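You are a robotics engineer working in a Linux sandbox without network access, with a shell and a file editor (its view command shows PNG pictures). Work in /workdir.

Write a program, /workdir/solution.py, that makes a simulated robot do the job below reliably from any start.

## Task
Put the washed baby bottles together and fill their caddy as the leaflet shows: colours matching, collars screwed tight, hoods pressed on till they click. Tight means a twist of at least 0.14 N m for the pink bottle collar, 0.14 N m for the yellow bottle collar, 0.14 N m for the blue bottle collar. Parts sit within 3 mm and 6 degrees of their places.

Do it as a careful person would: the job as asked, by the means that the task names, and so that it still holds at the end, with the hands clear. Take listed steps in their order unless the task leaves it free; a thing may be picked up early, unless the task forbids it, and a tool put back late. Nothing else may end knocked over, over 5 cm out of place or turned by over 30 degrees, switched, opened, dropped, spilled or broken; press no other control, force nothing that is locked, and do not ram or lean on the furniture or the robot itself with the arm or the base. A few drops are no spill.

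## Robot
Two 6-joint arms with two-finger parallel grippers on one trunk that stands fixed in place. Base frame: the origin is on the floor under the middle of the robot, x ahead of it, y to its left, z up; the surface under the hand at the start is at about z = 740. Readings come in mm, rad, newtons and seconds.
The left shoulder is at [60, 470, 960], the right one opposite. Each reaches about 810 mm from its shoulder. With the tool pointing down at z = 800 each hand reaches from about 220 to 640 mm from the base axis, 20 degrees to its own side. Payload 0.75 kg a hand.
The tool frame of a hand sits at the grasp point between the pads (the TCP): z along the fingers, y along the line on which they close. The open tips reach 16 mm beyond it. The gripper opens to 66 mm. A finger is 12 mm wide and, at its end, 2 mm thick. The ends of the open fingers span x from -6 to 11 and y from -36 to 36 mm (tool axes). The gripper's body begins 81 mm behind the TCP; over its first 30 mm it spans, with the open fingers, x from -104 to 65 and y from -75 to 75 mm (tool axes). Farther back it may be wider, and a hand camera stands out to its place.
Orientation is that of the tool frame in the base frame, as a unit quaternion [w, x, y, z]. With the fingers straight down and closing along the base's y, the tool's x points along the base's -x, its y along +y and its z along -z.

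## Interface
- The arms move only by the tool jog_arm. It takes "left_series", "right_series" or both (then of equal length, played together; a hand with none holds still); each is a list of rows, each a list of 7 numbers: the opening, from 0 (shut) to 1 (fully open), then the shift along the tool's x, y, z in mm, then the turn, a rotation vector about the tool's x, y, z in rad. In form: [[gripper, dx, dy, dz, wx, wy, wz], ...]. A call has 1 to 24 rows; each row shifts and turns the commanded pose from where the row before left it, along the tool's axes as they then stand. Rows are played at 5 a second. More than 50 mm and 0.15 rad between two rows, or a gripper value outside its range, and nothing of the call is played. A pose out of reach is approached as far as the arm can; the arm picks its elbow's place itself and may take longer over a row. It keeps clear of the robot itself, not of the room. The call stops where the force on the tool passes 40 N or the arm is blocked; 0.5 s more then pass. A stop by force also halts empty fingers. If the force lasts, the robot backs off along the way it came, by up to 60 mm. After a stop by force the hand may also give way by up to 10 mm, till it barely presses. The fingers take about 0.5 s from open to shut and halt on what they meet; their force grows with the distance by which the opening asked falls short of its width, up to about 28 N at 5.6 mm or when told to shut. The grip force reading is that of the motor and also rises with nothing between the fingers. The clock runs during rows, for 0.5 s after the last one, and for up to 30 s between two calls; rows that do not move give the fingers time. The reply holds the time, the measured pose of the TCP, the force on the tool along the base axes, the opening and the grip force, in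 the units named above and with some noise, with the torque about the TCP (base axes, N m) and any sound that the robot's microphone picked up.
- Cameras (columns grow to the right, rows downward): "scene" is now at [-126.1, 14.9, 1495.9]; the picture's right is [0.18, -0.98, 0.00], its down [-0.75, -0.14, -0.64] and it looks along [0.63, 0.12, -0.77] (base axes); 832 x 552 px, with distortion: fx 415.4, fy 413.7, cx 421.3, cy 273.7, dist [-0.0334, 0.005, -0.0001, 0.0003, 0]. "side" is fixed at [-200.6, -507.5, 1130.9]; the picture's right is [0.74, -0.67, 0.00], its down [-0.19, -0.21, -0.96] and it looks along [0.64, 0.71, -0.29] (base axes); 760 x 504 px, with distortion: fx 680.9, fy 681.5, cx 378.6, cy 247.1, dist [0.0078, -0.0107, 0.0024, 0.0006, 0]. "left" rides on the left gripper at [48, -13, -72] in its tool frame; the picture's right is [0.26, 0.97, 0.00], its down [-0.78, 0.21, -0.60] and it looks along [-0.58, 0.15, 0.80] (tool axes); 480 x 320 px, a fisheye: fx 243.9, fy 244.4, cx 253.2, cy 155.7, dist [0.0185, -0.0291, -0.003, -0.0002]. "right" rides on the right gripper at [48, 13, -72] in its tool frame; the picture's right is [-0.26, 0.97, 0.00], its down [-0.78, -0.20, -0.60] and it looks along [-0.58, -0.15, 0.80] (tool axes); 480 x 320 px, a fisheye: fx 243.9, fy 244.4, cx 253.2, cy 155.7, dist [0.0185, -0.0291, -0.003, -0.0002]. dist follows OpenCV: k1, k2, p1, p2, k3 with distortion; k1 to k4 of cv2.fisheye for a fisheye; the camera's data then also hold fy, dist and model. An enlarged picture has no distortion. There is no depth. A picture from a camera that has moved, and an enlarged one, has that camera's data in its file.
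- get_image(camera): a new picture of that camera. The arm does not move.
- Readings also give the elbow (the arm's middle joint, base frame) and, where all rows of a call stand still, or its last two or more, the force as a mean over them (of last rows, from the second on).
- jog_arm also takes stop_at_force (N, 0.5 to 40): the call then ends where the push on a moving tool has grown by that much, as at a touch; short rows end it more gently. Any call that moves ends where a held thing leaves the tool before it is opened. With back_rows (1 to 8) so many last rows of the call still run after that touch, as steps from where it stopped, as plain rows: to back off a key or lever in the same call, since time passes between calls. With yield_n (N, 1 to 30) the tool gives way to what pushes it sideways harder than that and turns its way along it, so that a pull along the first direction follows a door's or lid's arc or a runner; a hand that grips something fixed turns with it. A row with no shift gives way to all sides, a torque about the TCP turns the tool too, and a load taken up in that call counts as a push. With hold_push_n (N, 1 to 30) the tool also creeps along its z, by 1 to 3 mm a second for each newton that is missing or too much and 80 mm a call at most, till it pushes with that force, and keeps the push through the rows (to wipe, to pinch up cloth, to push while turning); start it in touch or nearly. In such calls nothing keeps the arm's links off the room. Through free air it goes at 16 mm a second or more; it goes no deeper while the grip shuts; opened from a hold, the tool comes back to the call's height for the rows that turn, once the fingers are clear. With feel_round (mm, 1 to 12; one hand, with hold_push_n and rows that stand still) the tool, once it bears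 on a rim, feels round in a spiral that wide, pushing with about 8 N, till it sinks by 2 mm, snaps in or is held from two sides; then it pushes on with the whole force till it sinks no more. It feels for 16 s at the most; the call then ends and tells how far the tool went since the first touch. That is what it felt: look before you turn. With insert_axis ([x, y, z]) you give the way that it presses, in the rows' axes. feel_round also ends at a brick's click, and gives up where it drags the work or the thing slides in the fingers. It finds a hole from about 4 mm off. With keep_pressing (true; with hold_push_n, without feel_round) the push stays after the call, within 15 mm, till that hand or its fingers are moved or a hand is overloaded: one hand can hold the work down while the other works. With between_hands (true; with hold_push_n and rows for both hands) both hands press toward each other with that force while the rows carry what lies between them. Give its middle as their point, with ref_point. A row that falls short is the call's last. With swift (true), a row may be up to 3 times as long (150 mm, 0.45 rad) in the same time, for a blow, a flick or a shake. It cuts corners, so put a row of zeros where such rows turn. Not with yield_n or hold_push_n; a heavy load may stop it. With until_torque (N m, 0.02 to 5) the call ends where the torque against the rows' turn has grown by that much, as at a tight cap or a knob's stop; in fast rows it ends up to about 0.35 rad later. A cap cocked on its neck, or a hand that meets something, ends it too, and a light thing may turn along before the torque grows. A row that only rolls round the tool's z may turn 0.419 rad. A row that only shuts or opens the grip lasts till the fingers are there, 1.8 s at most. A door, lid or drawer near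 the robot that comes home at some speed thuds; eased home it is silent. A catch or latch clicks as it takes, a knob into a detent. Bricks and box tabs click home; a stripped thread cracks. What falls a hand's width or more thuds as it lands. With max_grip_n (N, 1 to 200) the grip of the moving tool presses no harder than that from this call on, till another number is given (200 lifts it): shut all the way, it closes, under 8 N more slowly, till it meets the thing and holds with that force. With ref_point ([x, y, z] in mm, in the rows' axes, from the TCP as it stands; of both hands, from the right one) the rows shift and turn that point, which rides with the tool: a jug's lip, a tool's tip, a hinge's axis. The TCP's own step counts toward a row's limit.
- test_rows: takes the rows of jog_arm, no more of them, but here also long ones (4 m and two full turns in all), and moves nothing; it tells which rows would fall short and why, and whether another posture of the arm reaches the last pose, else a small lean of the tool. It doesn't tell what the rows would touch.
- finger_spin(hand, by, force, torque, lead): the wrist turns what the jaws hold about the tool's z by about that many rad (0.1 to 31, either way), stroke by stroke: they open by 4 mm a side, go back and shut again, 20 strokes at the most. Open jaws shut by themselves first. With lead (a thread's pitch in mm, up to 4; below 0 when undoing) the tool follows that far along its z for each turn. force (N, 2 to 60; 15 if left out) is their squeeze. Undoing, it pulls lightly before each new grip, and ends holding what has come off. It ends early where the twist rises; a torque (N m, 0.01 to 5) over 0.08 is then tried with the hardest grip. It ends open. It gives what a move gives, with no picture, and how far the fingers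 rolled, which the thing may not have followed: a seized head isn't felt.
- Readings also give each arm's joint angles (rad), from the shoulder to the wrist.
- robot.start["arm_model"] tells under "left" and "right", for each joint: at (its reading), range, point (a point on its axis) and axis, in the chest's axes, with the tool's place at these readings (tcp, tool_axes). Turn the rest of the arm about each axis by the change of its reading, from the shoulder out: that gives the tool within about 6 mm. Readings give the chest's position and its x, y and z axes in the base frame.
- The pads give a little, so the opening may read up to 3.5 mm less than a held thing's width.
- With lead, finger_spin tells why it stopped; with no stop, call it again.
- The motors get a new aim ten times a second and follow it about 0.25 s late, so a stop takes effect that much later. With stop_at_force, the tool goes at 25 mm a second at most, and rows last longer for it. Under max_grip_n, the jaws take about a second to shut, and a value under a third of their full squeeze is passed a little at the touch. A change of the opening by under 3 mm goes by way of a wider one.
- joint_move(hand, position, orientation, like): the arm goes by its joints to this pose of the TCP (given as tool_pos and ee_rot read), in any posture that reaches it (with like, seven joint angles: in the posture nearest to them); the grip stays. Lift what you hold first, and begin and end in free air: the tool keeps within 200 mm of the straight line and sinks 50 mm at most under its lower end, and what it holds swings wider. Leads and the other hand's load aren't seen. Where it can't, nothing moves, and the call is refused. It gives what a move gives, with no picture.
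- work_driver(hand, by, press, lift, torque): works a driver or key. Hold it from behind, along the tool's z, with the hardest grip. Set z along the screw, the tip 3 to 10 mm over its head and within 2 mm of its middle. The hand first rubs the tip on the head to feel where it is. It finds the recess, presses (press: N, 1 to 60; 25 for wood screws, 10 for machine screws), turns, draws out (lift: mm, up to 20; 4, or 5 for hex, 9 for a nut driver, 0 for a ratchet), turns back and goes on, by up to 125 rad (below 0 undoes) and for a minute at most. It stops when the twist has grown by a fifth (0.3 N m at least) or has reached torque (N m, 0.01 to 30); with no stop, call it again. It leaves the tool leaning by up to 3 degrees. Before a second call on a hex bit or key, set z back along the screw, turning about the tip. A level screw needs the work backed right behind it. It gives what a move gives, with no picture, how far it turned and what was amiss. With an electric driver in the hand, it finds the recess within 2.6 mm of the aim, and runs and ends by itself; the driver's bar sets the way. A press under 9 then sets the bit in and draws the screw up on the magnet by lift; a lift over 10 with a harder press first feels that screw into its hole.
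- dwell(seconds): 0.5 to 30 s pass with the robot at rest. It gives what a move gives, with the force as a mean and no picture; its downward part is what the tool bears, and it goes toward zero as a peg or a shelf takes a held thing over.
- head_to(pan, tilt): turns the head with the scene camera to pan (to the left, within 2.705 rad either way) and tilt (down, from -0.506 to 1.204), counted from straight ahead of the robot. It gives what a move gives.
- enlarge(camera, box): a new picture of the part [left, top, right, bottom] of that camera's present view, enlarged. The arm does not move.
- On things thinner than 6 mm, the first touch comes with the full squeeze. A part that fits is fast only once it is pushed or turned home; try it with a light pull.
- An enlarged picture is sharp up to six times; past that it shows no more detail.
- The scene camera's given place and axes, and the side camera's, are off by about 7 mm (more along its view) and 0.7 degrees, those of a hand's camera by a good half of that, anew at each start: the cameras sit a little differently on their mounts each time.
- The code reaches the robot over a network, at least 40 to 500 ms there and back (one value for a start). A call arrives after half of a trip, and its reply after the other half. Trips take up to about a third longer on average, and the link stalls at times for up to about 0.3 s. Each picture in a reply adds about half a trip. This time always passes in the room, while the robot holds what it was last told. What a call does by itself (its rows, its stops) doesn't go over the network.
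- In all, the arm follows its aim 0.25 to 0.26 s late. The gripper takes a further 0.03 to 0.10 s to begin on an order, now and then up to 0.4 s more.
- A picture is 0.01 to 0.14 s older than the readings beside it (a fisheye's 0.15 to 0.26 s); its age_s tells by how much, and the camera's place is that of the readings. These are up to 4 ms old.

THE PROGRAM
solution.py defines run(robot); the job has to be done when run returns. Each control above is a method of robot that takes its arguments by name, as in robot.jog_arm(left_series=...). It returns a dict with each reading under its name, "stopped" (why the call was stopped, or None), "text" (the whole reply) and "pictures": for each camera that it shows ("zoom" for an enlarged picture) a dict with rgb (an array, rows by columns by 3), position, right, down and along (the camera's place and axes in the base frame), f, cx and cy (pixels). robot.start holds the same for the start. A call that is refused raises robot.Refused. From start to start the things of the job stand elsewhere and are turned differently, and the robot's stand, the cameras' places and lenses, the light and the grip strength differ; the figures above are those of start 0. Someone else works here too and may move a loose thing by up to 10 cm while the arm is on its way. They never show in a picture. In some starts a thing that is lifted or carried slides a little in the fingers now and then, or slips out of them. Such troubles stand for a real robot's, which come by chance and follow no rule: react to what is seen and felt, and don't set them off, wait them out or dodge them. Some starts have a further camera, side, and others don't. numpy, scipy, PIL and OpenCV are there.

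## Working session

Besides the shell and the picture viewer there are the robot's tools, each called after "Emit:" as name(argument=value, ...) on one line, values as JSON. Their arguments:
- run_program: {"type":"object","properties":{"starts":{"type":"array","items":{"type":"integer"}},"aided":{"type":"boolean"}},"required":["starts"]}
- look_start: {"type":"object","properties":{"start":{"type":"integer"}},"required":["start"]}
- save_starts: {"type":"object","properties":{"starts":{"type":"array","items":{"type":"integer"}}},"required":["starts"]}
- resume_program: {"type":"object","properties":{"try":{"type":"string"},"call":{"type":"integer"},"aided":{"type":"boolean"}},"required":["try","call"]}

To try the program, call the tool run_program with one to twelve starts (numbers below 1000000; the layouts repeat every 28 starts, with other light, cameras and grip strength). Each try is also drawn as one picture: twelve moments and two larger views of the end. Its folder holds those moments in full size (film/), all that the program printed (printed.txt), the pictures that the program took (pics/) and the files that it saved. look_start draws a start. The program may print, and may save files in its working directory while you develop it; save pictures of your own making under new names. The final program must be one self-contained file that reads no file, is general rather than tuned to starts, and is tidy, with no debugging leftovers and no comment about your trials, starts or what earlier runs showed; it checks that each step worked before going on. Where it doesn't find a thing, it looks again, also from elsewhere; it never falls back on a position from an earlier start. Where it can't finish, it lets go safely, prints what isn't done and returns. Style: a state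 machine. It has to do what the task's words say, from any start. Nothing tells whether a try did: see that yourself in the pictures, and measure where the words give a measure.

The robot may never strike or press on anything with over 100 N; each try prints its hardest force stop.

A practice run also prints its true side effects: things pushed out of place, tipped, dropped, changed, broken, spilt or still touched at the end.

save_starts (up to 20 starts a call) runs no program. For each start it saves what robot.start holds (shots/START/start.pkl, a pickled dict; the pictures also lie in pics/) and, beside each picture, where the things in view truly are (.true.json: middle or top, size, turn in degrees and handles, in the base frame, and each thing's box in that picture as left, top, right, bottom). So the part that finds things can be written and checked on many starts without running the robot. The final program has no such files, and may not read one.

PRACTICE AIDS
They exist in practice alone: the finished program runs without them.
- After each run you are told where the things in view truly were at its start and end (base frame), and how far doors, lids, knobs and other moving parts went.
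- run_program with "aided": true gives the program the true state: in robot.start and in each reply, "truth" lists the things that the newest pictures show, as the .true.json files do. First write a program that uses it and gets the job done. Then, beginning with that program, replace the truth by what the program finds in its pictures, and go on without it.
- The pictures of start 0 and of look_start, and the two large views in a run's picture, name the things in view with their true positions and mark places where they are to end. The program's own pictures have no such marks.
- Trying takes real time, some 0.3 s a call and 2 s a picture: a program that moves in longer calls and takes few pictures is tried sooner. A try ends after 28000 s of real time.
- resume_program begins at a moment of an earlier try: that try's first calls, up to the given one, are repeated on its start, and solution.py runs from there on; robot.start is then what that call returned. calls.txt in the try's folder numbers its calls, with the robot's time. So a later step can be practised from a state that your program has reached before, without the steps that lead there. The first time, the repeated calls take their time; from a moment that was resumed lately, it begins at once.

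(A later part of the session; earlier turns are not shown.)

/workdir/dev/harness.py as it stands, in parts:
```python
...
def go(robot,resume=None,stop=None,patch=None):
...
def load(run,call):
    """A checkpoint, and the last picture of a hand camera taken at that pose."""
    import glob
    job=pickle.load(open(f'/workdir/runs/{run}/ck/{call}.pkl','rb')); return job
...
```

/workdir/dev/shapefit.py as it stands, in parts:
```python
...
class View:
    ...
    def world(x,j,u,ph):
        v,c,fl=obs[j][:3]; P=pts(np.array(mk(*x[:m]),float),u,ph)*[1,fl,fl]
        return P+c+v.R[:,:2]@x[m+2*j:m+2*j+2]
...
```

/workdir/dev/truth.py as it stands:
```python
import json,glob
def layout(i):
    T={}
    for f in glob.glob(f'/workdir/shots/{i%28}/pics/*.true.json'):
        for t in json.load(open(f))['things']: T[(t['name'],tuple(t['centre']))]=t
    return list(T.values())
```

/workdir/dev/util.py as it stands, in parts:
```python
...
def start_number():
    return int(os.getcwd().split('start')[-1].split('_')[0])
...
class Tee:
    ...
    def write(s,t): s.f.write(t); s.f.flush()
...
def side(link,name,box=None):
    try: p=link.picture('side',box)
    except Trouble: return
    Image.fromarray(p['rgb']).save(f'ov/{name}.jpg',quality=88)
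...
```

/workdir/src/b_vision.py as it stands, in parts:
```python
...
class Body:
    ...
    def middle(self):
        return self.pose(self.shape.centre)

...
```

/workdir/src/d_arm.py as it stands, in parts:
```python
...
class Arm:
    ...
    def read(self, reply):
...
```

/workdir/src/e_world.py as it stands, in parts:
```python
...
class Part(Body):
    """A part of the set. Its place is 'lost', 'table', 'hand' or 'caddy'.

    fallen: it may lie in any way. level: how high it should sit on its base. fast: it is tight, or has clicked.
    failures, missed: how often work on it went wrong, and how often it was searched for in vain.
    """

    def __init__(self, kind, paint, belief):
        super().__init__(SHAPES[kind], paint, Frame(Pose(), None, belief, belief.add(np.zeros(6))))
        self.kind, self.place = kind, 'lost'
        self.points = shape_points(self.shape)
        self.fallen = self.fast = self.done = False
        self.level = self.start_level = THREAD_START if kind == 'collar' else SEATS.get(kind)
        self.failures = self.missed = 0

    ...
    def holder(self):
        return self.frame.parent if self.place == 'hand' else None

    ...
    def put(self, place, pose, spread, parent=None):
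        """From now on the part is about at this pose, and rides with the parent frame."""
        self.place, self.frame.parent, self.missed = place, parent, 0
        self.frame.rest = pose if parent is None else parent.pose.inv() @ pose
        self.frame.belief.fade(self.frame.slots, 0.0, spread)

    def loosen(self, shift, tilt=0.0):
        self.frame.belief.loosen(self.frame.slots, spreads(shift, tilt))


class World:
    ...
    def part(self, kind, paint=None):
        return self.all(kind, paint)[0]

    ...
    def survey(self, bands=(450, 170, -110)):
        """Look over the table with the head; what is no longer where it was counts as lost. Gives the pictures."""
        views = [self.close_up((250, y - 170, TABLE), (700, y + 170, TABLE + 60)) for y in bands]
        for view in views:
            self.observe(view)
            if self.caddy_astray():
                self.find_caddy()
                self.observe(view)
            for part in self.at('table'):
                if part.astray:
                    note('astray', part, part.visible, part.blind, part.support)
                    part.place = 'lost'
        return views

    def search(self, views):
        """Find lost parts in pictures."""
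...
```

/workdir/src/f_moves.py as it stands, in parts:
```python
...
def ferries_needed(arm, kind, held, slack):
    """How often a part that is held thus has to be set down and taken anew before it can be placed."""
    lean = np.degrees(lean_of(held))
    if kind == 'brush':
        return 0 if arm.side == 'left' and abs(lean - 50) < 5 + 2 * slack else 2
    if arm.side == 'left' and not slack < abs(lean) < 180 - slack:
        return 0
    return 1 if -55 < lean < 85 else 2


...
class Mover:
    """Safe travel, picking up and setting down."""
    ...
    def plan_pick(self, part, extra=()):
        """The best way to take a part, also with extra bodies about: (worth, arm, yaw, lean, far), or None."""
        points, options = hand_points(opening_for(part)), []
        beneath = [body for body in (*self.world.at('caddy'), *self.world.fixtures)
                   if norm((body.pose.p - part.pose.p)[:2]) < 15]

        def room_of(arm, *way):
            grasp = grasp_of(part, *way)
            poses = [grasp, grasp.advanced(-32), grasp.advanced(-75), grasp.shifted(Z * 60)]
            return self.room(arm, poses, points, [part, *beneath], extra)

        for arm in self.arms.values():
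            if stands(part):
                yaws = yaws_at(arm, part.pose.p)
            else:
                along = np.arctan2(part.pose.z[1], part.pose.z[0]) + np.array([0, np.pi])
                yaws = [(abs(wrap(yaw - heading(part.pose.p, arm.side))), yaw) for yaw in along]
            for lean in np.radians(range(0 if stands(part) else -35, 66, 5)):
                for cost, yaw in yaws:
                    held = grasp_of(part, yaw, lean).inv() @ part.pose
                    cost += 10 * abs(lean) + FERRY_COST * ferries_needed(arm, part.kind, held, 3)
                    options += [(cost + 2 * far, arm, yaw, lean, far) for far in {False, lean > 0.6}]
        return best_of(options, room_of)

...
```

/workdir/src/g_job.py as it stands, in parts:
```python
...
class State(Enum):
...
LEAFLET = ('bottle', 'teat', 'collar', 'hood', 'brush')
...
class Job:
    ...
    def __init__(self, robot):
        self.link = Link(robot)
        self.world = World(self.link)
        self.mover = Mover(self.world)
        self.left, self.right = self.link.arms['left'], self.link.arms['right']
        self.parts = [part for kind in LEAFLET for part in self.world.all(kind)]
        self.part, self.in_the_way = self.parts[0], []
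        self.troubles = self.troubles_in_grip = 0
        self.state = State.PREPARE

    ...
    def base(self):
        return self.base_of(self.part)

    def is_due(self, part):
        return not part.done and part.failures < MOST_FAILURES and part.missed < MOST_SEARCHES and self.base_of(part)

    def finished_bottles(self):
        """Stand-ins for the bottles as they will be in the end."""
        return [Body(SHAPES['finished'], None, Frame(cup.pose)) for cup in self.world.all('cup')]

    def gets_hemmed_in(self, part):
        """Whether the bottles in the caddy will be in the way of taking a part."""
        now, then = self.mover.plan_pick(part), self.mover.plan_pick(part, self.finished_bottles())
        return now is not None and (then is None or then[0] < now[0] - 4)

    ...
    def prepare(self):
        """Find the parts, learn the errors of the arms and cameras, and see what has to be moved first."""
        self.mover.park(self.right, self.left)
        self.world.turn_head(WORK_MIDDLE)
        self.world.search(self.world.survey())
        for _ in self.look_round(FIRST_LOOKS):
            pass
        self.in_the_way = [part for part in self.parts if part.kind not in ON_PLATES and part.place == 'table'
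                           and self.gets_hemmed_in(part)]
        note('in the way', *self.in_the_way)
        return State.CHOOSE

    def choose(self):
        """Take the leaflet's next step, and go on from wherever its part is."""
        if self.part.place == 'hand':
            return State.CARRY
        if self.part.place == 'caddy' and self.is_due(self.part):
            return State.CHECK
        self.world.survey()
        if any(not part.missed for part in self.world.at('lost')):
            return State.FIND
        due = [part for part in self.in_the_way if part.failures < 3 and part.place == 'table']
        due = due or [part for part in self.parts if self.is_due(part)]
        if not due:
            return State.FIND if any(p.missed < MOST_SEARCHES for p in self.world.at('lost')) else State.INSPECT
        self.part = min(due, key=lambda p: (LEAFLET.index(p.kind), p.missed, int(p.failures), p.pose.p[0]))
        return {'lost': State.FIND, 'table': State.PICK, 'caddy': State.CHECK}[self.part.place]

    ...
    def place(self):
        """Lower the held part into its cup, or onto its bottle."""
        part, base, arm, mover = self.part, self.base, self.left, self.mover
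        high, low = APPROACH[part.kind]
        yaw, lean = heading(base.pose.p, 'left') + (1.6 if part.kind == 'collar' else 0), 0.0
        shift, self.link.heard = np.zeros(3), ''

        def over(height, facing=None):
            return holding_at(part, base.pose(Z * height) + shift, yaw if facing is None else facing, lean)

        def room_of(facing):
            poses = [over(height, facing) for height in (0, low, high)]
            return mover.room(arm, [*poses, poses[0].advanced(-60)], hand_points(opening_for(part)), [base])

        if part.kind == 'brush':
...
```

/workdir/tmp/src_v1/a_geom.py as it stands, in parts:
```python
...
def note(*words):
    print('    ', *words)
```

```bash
            note('turned twist', arm.q[5].round(2), round(-arm.moment @ arm.reading.z, 2), (arm.pose.p - self.base.pose.p).round(1), stopped)
            if 'torque' in (stopped or ''):
                part.fast = True
                return State.RELEASE
            if -arm.moment @ arm.reading.z > TIGHT:
                push = min(push + 3, 29)
        raise Trouble(f'the {part} does not get tight')

    def press(self):
        """Press the hood on till it clicks."""
        part, arm, grip = self.part, self.left, GRIPS['hood']
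        for push in (6, 10, 15):
            if 'snap' not in self.link.heard:
                if not self.has_firm_hold():
                    self.regrip(grip.tips, 0.0, grip.width - 6, grip.width + 3)
                arm.push(push, 8, 0.0, self.drift())
        if 'snap' not in self.link.heard:
            raise Trouble(f'the {part} does not click')
        part.fast = True
        return State.RELEASE

    def release(self):
        part, arm = self.part, self.left
        if part.fast:
            self.ease_off()
            self.expect(spreads((0.4, 0.4, 3), 2))
        arm.set_grip(opening_for(part), rows=4)
        arm.line(arm.pose_at(arm.goal).advanced(-62), 70)
        return State.CHECK

    # -- checking

    def sits_well(self, view, part):
        """Whether a picture that has been observed shows a part at its place."""
        if part.match < 0.6:
            self.world.refit(view, part)
        seat = part.frame.local
        note('sits', seat.p.round(1), np.degrees(angle_between(seat.z, Z)).round(1), round(part.agreement, 2))
        loose = part.kind in FASTENING and not part.fast
        return (part.agreement > 0.4 and norm(seat.p[:2]) < 3 and angle_between(seat.z, Z) < np.radians(6)
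                and seat.p[2] < part.level + (8 if loose else 3))

    def caddy_view(self):
        """A picture of the caddy from the head, with the hands out of the way."""
        self.mover.park(self.right, self.left)
        middle = self.world.caddy.pose(Y * np.mean(list(CADDY_PLACES.values())))
        return self.world.close_up(middle - [40, 150, 0], middle + [40, 150, 155])

    def check(self):
        """See that the part sits at its place: with the hand's camera if it is near, else or in doubt with the head."""
        part = self.part
        near = norm(self.left.pose.p - part.middle) < 140
        for by_hand in (True, False) if near else (False,):
            view = self.world.view('left') if by_hand else self.caddy_view()
            self.world.observe(view)
            if self.sits_well(view, part):
                part.done = part.fast or part.kind not in FASTENING
                return State.CHOOSE if part.done else FASTENING[part.kind]
        if part.fast or self.world.caddy_astray():
            part.failures += 3
            raise Trouble(f'the {part} is not seen to sit well')
        if part.agreement < 0.4:
            part.put('lost', part.pose, np.zeros(6))
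            part.fallen = True
            raise Trouble(f'the {part} is not at its place')
        print(f'The {part} sits askew.')
        part.failures += 2
        return State.PICK

    def recover(self):
        """Find out what the hands still hold, free them, and look what has changed."""
        for arm in sorted(self.link.arms.values(), key=lambda arm: arm.held is not None):
            if not arm.aim_known:
                arm.swing_to(arm.q)
            if arm.held and arm.held.holder is arm:
                arm.set_grip(0, rows=4)
                if arm.width < EMPTY_WIDTH:
                    self.note_fall(arm.held)
            if arm.held and arm.held.holder is not arm:
                arm.held = None
            self.mover.back_off(arm)
        if self.world.overview is None:
            return State.PREPARE
        if self.part.place != 'table':
            self.world.survey()
        return State.CHOOSE

    def note_fall(self, part):
        """A part has left the hand: right over its base it may have landed in its place."""
        print(f'The {part} has slipped out of the hand.')
        base = self.base_of(part)
        if base and part.pose.z[2] > 0.9 and norm((part.pose.p - base.pose.p)[:2]) < 25:
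            part.level = part.start_level
            self.expect(spreads((0.5, 0.5, 2), 1))
        else:
            part.put('lost', part.pose, np.zeros(6))
            part.fallen = True

    def inspect(self):
        """With the hands clear, see that all that shows is still at its place."""
        view = self.caddy_view()
        self.world.observe(view)
        for part in self.world.all('hood') + self.world.all('brush'):
            if part.done and not self.sits_well(view, part):
                part.done, self.part = False, part
                raise Trouble(f'the {part} is no longer at its place')
        return State.END


def run(robot):
    Job(robot).run()
E
python3 - <<'E'
s=open('/workdir/src/e_world.py').read()
s=s.replace('''        self.level = self.failures = self.missed = 0
''','''        self.level = self.start_level = THREAD_START if kind == 'collar' else SEATS.get(kind)
        self.failures = self.missed = 0
''')
open('/workdir/src/e_world.py','w').write(s)
E
cd src && python3 -c "import g_job" && awk 'length>120{print FILENAME":"FNR}' *.py
```

```text
g_job.py:311
g_job.py:327
g_job.py:342
```

```bash
cd /workdir; python3 - <<'E'
def edit(f,*pairs):
    s=open(f).read()
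    for a,b in pairs:
        assert s.count(a)==1,(a,s.count(a)); s=s.replace(a,b)
    open(f,'w').write(s)
edit('src/e_world.py',
('''        self.place, self.frame.parent, self.missed = place, parent, 0
''','''        self.place, self.frame.parent, self.missed, self.surveyed = place, parent, 0, False
'''),
('''        self.fallen = self.fast = self.done = False
''','''        self.surveyed = self.fallen = self.fast = self.done = False
'''),
('''    fallen: it may lie in any way. level: how high it should sit on its base. fast: it is tight, or has clicked.
''','''    surveyed: the head has seen it at this place. fallen: it may lie in any way.
    level: how high it should sit on its base by now. fast: it is tight, or has clicked.
'''),
('''                if part.astray:
                    note('astray', part, part.visible, part.blind, part.support)
                    part.place = 'lost'
''','''                part.surveyed |= part.match > 0.5
                if part.surveyed and part.astray:
                    note('astray', part, part.visible, part.blind, part.support)
                    part.lose()
'''),
('''    def loosen(self, shift, tilt=0.0):
''','''    def lose(self, fallen=False):
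        self.put('lost', self.pose, np.zeros(6))
        self.fallen |= fallen

    def loosen(self, shift, tilt=0.0):
'''))
edit('src/f_moves.py',("                part.place = 'lost'\n","                part.lose()\n"))
edit('src/g_job.py',
('''        if self.part.place == 'hand':
            return State.CARRY
        if self.part.place == 'caddy' and self.is_due(self.part):
            return State.CHECK
        self.world.survey()
''','''        self.world.survey()
        if self.part.place == 'hand':
            return State.CARRY
        if self.part.place == 'caddy' and self.is_due(self.part):
            return State.CHECK
'''),
('''        if self.world.overview is None:
            return State.PREPARE
        if self.part.place != 'table':
            self.world.survey()
        return State.CHOOSE
''','''        return State.CHOOSE if self.prepared else State.PREPARE
'''),
('''        self.part, self.in_the_way = self.parts[0], []
''','''        self.part, self.in_the_way, self.prepared = self.parts[0], [], False
'''),
('''        note('in the way', *self.in_the_way)
''','''        note('in the way', *self.in_the_way)
        self.prepared = True
'''),
('''        self.troubles_in_grip = 0
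        self.mover.pick''','''        self.troubles_in_grip, self.link.heard = 0, ''
        self.mover.pick'''),
("        shift, self.link.heard = np.zeros(3), ''\n","        shift = np.zeros(3)\n"),
('''            part.put('lost', part.pose, np.zeros(6))
            part.fallen = True
            raise''','''            part.lose(fallen=True)
            raise'''),
('''            part.put('lost', part.pose, np.zeros(6))
            part.fallen = True

''','''            part.lose(fallen=True)

'''),
('''        self.world.search(self.world.survey())
        for _ in''','''        self.world.search(self.world.survey())
        for _ in'''))
E
cat > dev/build.py <<'E'
"""Concatenate src/*.py into one self-contained file, without the debug notes."""
import ast,glob,sys
out=[]
for f in sorted(glob.glob('/workdir/src/[a-z]_*.py')):
    text=open(f).read(); lines=text.split('\n'); drop=set()
    for node in ast.walk(ast.parse(text)):
        if (isinstance(node,ast.ImportFrom) and node.module[1]=='_') or (isinstance(node,ast.FunctionDef) and node.name=='note') \
           or (isinstance(node,ast.Expr) and isinstance(node.value,ast.Call) and getattr(node.value.func,'id','')=='note'):
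            drop|=set(range(node.lineno-1,node.end_lineno))
    out.append('\n'.join(l for k,l in enumerate(lines) if k not in drop).strip('\n'))
head=open('/workdir/src/head.txt').read()
open(sys.argv[1] if len(sys.argv)>1 else '/workdir/solution.py','w').write(head+'\n\n\n'.join(out)+'\n')
E
cat > src/head.txt <<'E'
"""Puts three baby bottles together in their caddy, and stands the brush in its tube.

The parts are found by laying models of them over the pictures. The same fits tell how far the arms and cameras are
from where they are read, so each look on the way makes the next move truer. The class Job, at the end, is the state
machine that goes through the leaflet's steps. Lengths are in mm, angles in rad unless named otherwise.
"""
E
python3 dev/build.py tmp/built.py; wc -l tmp/built.py; python3 -c "import sys; sys.path[:0]=['tmp']; import built"; awk 'length>120{print FILENAME":"FNR}' tmp/built.py; python3 -m pyflakes tmp/built.py 2>&1 | head; ls shots/0 shots/0/pics; ls runs/019_start43 runs/019_start43/pics | head -30; ls runs/019_start43/ck | sort -n | head -3
```

```text
2034 tmp/built.py
python3.13: No module named pyflakes
shots/0:
pics
start.pkl

shots/0/pics:
000_left.json
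000_left.png
000_left.true.json
000_right.json
000_right.png
000_right.true.json
000_scene.json
000_scene.png
000_scene.true.json
000_side.json
000_side.png
000_side.true.json
runs/019_start43:
calls.txt
ck
film
film.png
lags.txt
log.txt
ov
pics
printed.txt
solution.py

runs/019_start43/pics:
000_left.json
000_left.png
000_right.json
000_right.png
000_scene.json
000_scene.png
000_side.json
000_side.png
007_scene.json
007_scene.png
008_zoom.json
008_zoom.png
009_zoom.json
009_zoom.png
010_zoom.json
010_zoom.png
013_right.json
24.pkl
34.pkl
48.pkl
```

```bash
cd /workdir; cat > tmp/plan_test.py <<'E'
import sys; sys.path[:0]=['/workdir/dev']
from harness import *
import glob,time
def upgrade(job):
    for p in job.world.parts:
        if p.place=='board': p.place='table'
        p.surveyed=p.fallen=p.fast=p.done=False; p.failures=p.missed=0; p.blind=0
        p.level=p.start_level=THREAD_START if p.kind=='collar' else SEATS.get(p.kind)
        p.shape=SHAPES[p.kind]
    for f in job.world.fixtures: f.blind=0
    job.mover=Mover(job.world); job.parts=[p for k in LEAFLET for p in job.world.all(k)]
    return job
if __name__=='__main__':
  for run in sys.argv[1:]:
    ck=min(int(os.path.basename(f)[:-4]) for f in glob.glob(f'runs/{run}/ck/*.pkl'))
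    job=upgrade(load(run,ck)); t=time.process_time(); out=[]
    for p in job.parts:
        a=job.mover.plan_pick(p); b=job.mover.plan_pick(p,job.finished_bottles())
        f=lambda a: a and f'{a[1].side[0]}{a[0]:.0f}/{np.degrees(a[3]):.0f}{"f" if a[4] else ""}'
        out.append(f'{p.paint[0]}{p.kind[:3]} {f(a)}'+(f'->{f(b)}' if f(a)!=f(b) else '')+('*' if p.kind not in ON_PLATES and job.gets_hemmed_in(p) else ''))
    print(run,f'{time.process_time()-t:.0f}s',' | '.join(out))
E
python3 tmp/plan_test.py $(ls runs | grep ^019)
```

```text
019_start29 8s pbot l12/0 | ybot l11/0 | bbot l12/0 | otea l12/0 | otea l12/0->l-3/30* | otea l12/0 | pcol r1/10 | ycol l12/0 | bcol r3/0 | phoo r3/0 | yhoo r-1/25 | bhoo r3/0 | gbru l4/40->l-6/60f
019_start32 5s pbot l12/0 | ybot l11/0 | bbot l12/0 | otea l12/0->l11/0 | otea l12/0 | otea l12/0 | pcol r1/10 | ycol l12/0 | bcol l12/0 | phoo r3/0 | yhoo r2/5 | bhoo r3/0 | gbru l4/40
019_start33 7s pbot l12/0 | ybot l11/0 | bbot l12/0 | otea l12/0 | otea l12/0->l1/0* | otea l12/0 | pcol r0/15 | ycol l12/0 | bcol l12/0 | phoo r3/0 | yhoo r3/0 | bhoo r3/0 | gbru l3/40->l-8/0
019_start35 7s pbot l12/0 | ybot l11/0 | bbot l12/0 | otea l12/0->l9/0 | otea l12/0->l-2/25* | otea l12/0 | pcol r1/10 | ycol l11/0 | bcol r3/0 | phoo r3/0 | yhoo r-4/40 | bhoo r3/0 | gbru l4/40->l-9/0
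019_start36 6s pbot l12/0 | ybot l12/0 | bbot l12/0 | otea l12/0->l4/0* | otea l12/0 | otea l12/0 | pcol r-4/40 | ycol l12/0 | bcol l12/0 | phoo r3/0 | yhoo r2/5 | bhoo r3/0 | gbru l4/40->l-5/40
019_start39 6s pbot l12/0 | ybot l11/0 | bbot l12/0 | otea l12/0 | otea l12/0 | otea l12/0 | pcol r-4/40 | ycol l12/0 | bcol r3/0 | phoo r3/0 | yhoo r3/0 | bhoo r3/0 | gbru l3/40->l-8/0
019_start41 6s pbot l12/0 | ybot l11/0 | bbot l12/0 | otea l12/0 | otea l12/0 | otea l12/0 | pcol r-6/45 | ycol l12/0 | bcol r2/5 | phoo r3/0 | yhoo r2/5 | bhoo r3/0 | gbru l4/40->l-9/0
019_start43 9s pbot l12/0 | ybot l11/0 | bbot l12/0 | otea l12/0->l2/0* | otea l12/0 | otea l12/0->l10/0 | pcol l-8/45->None* | ycol l12/0 | bcol r3/0 | phoo r3/0 | yhoo r1/10 | bhoo r3/0 | gbru l4/40->l-9/0
019_start45 8s pbot l12/0 | ybot l11/0 | bbot l12/0 | otea l12/0->l11/0 | otea l12/0 | otea l12/0 | pcol l-10/30->None* | ycol l12/0 | bcol r1/10 | phoo r3/0 | yhoo r2/5 | bhoo r3/0 | gbru l3/40->l-8/0
019_start46 6s pbot l12/0 | ybot l11/0 | bbot l12/0 | otea l12/0->l11/0 | otea l12/0 | otea l12/0->l11/0 | pcol r-0/15 | ycol l12/0 | bcol l12/0 | phoo r3/0 | yhoo r-12/60f | bhoo r3/0 | gbru l4/40
019_start47 8s pbot l12/0 | ybot l11/0 | bbot l12/0 | otea l12/0->l-1/0* | otea l12/0 | otea l12/0 | pcol r-13/45 | ycol l12/0 | bcol r3/0 | phoo r1/10 | yhoo r0/15 | bhoo l7/0 | gbru l3/40->l-8/0
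019_start51 7s pbot l12/0 | ybot l11/0 | bbot l12/0 | otea l12/0 | otea l12/0->l4/0* | otea l12/0->l10/0 | pcol r-2/30 | ycol l12/0 | bcol r1/10 | phoo r3/0 | yhoo r-9/55f | bhoo r3/0 | gbru l3/40->l-7/40
```

```bash
cd /workdir; for d in runs/019*; do echo $d $(grep -A3 "== PICK ('brush" $d/log.txt | grep plan | head -2) $(grep -A3 "== PLACE ('brush" $d/log.txt | grep plan | head -1 | cut -c1-60); done; python3 - <<'E'
import sys; sys.path[:0]=['/workdir/dev']
from truth import layout
print(sorted([tuple(t['centre'][:2]) for s in range(28) for t in layout(s) if t['name']=='teat brush']))
E
```

```text
runs/019_start29 plan left 3.8 [-21. 45.] False plan (np.float64(1.7380743895265347), np.float64(0.4530
runs/019_start32 plan left 3.8 [-12. 45.] False plan (np.float64(1.109306718575251), np.float64(0.45305
runs/019_start33 plan left 3.8 [ 3. 45.] False plan (np.float64(1.7526257932318288), np.float64(0.4584
runs/019_start35 plan left 3.8 [-17. 45.] False plan (np.float64(1.656432915924615), np.float64(0.46698
runs/019_start36 plan left 3.8 [-19. 45.] False plan (np.float64(1.4022018616826912), np.float64(0.4586
runs/019_start39 plan left 3.8 [ 6. 45.] False plan (np.float64(0.7197279677627506), np.float64(0.4530
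runs/019_start41 plan left 3.8 [-19. 45.] False plan (np.float64(1.5089380593848656), np.float64(0.4589
runs/019_start43
runs/019_start45 plan left 3.8 [ 3. 45.] False plan (np.float64(0.8135238940070799), np.float64(0.4618
runs/019_start46
runs/019_start47 plan left 2.4 [-61. 45.] False plan (np.float64(0.25220929621144705), np.float64(0.442
runs/019_start51 plan left 3.8 [ 6. 45.] False plan (np.float64(0.44004316414639), np.float64(0.463290
[(463.0, 407.0), (471.0, 419.0), (478.0, 421.0), (488.0, 376.0), (491.0, 403.0), (493.0, 462.0), (499.0, 385.0), (499.0, 394.0), (507.0, 465.0), (516.0, 445.0), (521.0, 397.0), (530.0, 397.0), (530.0, 405.0), (531.0, 442.0), (533.0, 426.0), (536.0, 434.0), (541.0, 392.0), (542.0, 373.0), (544.0, 449.0), (551.0, 430.0), (555.0, 384.0), (572.0, 403.0), (575.0, 415.0), (577.0, 406.0), (578.0, 394.0), (587.0, 394.0), (594.0, 373.0), (611.0, 474.0)]
```

```bash
cd /workdir; cat > dev/ed.py <<'E'
def edit(f,*pairs):
    f='/workdir/'+f; s=open(f).read()
    for a,b in pairs:
        assert s.count(a)==1,(a,s.count(a)); s=s.replace(a,b)
    open(f,'w').write(s)
E
python3 - <<'E'
import sys; sys.path[:0]=['/workdir/dev']
from ed import edit
edit('src/f_moves.py',("< 5 + 2 * slack else 2","< 5 + 2 * slack else 3"),("ferries_needed(arm, part.kind, held, 3)","ferries_needed(arm, part.kind, held, 1)"),
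 ('"""How often a part that is held thus has to be set down and taken anew before it can be placed."""','"""About how often a part that is held thus has to be set down and taken anew before it can be placed."""'))
edit('src/g_job.py',("(then is None or then[0] < now[0] - 4)","(then is None or then[0] < min(now[0] - 4, 0))"))
E
cat > dev/drops.py <<'E'
"""Practice only: open the gripper on purpose to exercise the recovery from a fall."""
from harness import *
def dropper(specs):
    specs=list(specs)
    def patch(job):
        link=job.link; plain=link.call; seen=[None,0]
        def call(name,**a):
            p=job.part
            if name=='jog_arm' and p.place=='hand' and p.holder.side+'_series' in a and p.holder.held is p:
                key=(job.state.name,id(p),p.failures)
                seen[1]=seen[1]+1 if seen[0]==key else 0; seen[0]=key
                for s in specs:
                    if s[:3]==(job.state.name,p.kind,seen[1]) and not getattr(p,'was_dropped',0):
                        specs.remove(s); p.was_dropped=1; k=p.holder.side+'_series'; rows=a[k]; n=max(1,int(len(rows)*s[3]))
                        r=plain(name,**{k:(rows[:n]+[[1,0,0,0,0,0,0]]*3)[-24:] if n<=21 else rows[:21]+[[1,0,0,0,0,0,0]]*3})
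                        print('DROP',s,p,p.middle.round())
                        plain(name,**{k:[[1,0,0,0,0,0,0]]*3})
                        r=dict(plain(name,**{k:[[0,0,0,0,0,0,0]]*4})); r['stopped']='the held thing left the tool'; return r
            return plain(name,**a)
        link.call=call
    return patch
E
cat > solution.py <<'E'
import sys; sys.path[:0]=['/workdir/dev']
from harness import go, start_number
from drops import dropper
SPECS={29:[('HAND_ACROSS','bottle',0,1.0),('PLACE','hood',0,0.5)],
 32:[('PICK','bottle',0,1.0),('PICK','teat',0,1.0),('FERRY','collar',0,0.6),('PLACE','brush',0,0.5)],
 33:[('PLACE','bottle',1,0.1),('PLACE','teat',1,0.1),('PLACE','collar',1,0.1),('PLACE','hood',1,0.1)],
 36:[('PLACE','bottle',3,0.1),('PLACE','teat',3,0.1),('PLACE','collar',3,0.1),('PLACE','hood',3,0.1),('PLACE','brush',3,0.1)],
 39:[('TURN_OVER','bottle',1,0.5),('FERRY','hood',0,0.5)],
 41:[('PLACE','teat',0,0.5),('PLACE','collar',0,0.5),('PICK','brush',0,1.0)],
 45:[('PLACE','bottle',0,0.4),('PICK','hood',0,1.0)],
 51:[('PICK','collar',0,1.0),('PLACE','hood',0,0.6),('PLACE','brush',0,0.7)]}
def run(robot): go(robot,patch=dropper(SPECS.get(start_number(),[])))
E
cp solution.py dev/stub_drops.py; python3 -c "import solution"
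```

```text
(no output)
```

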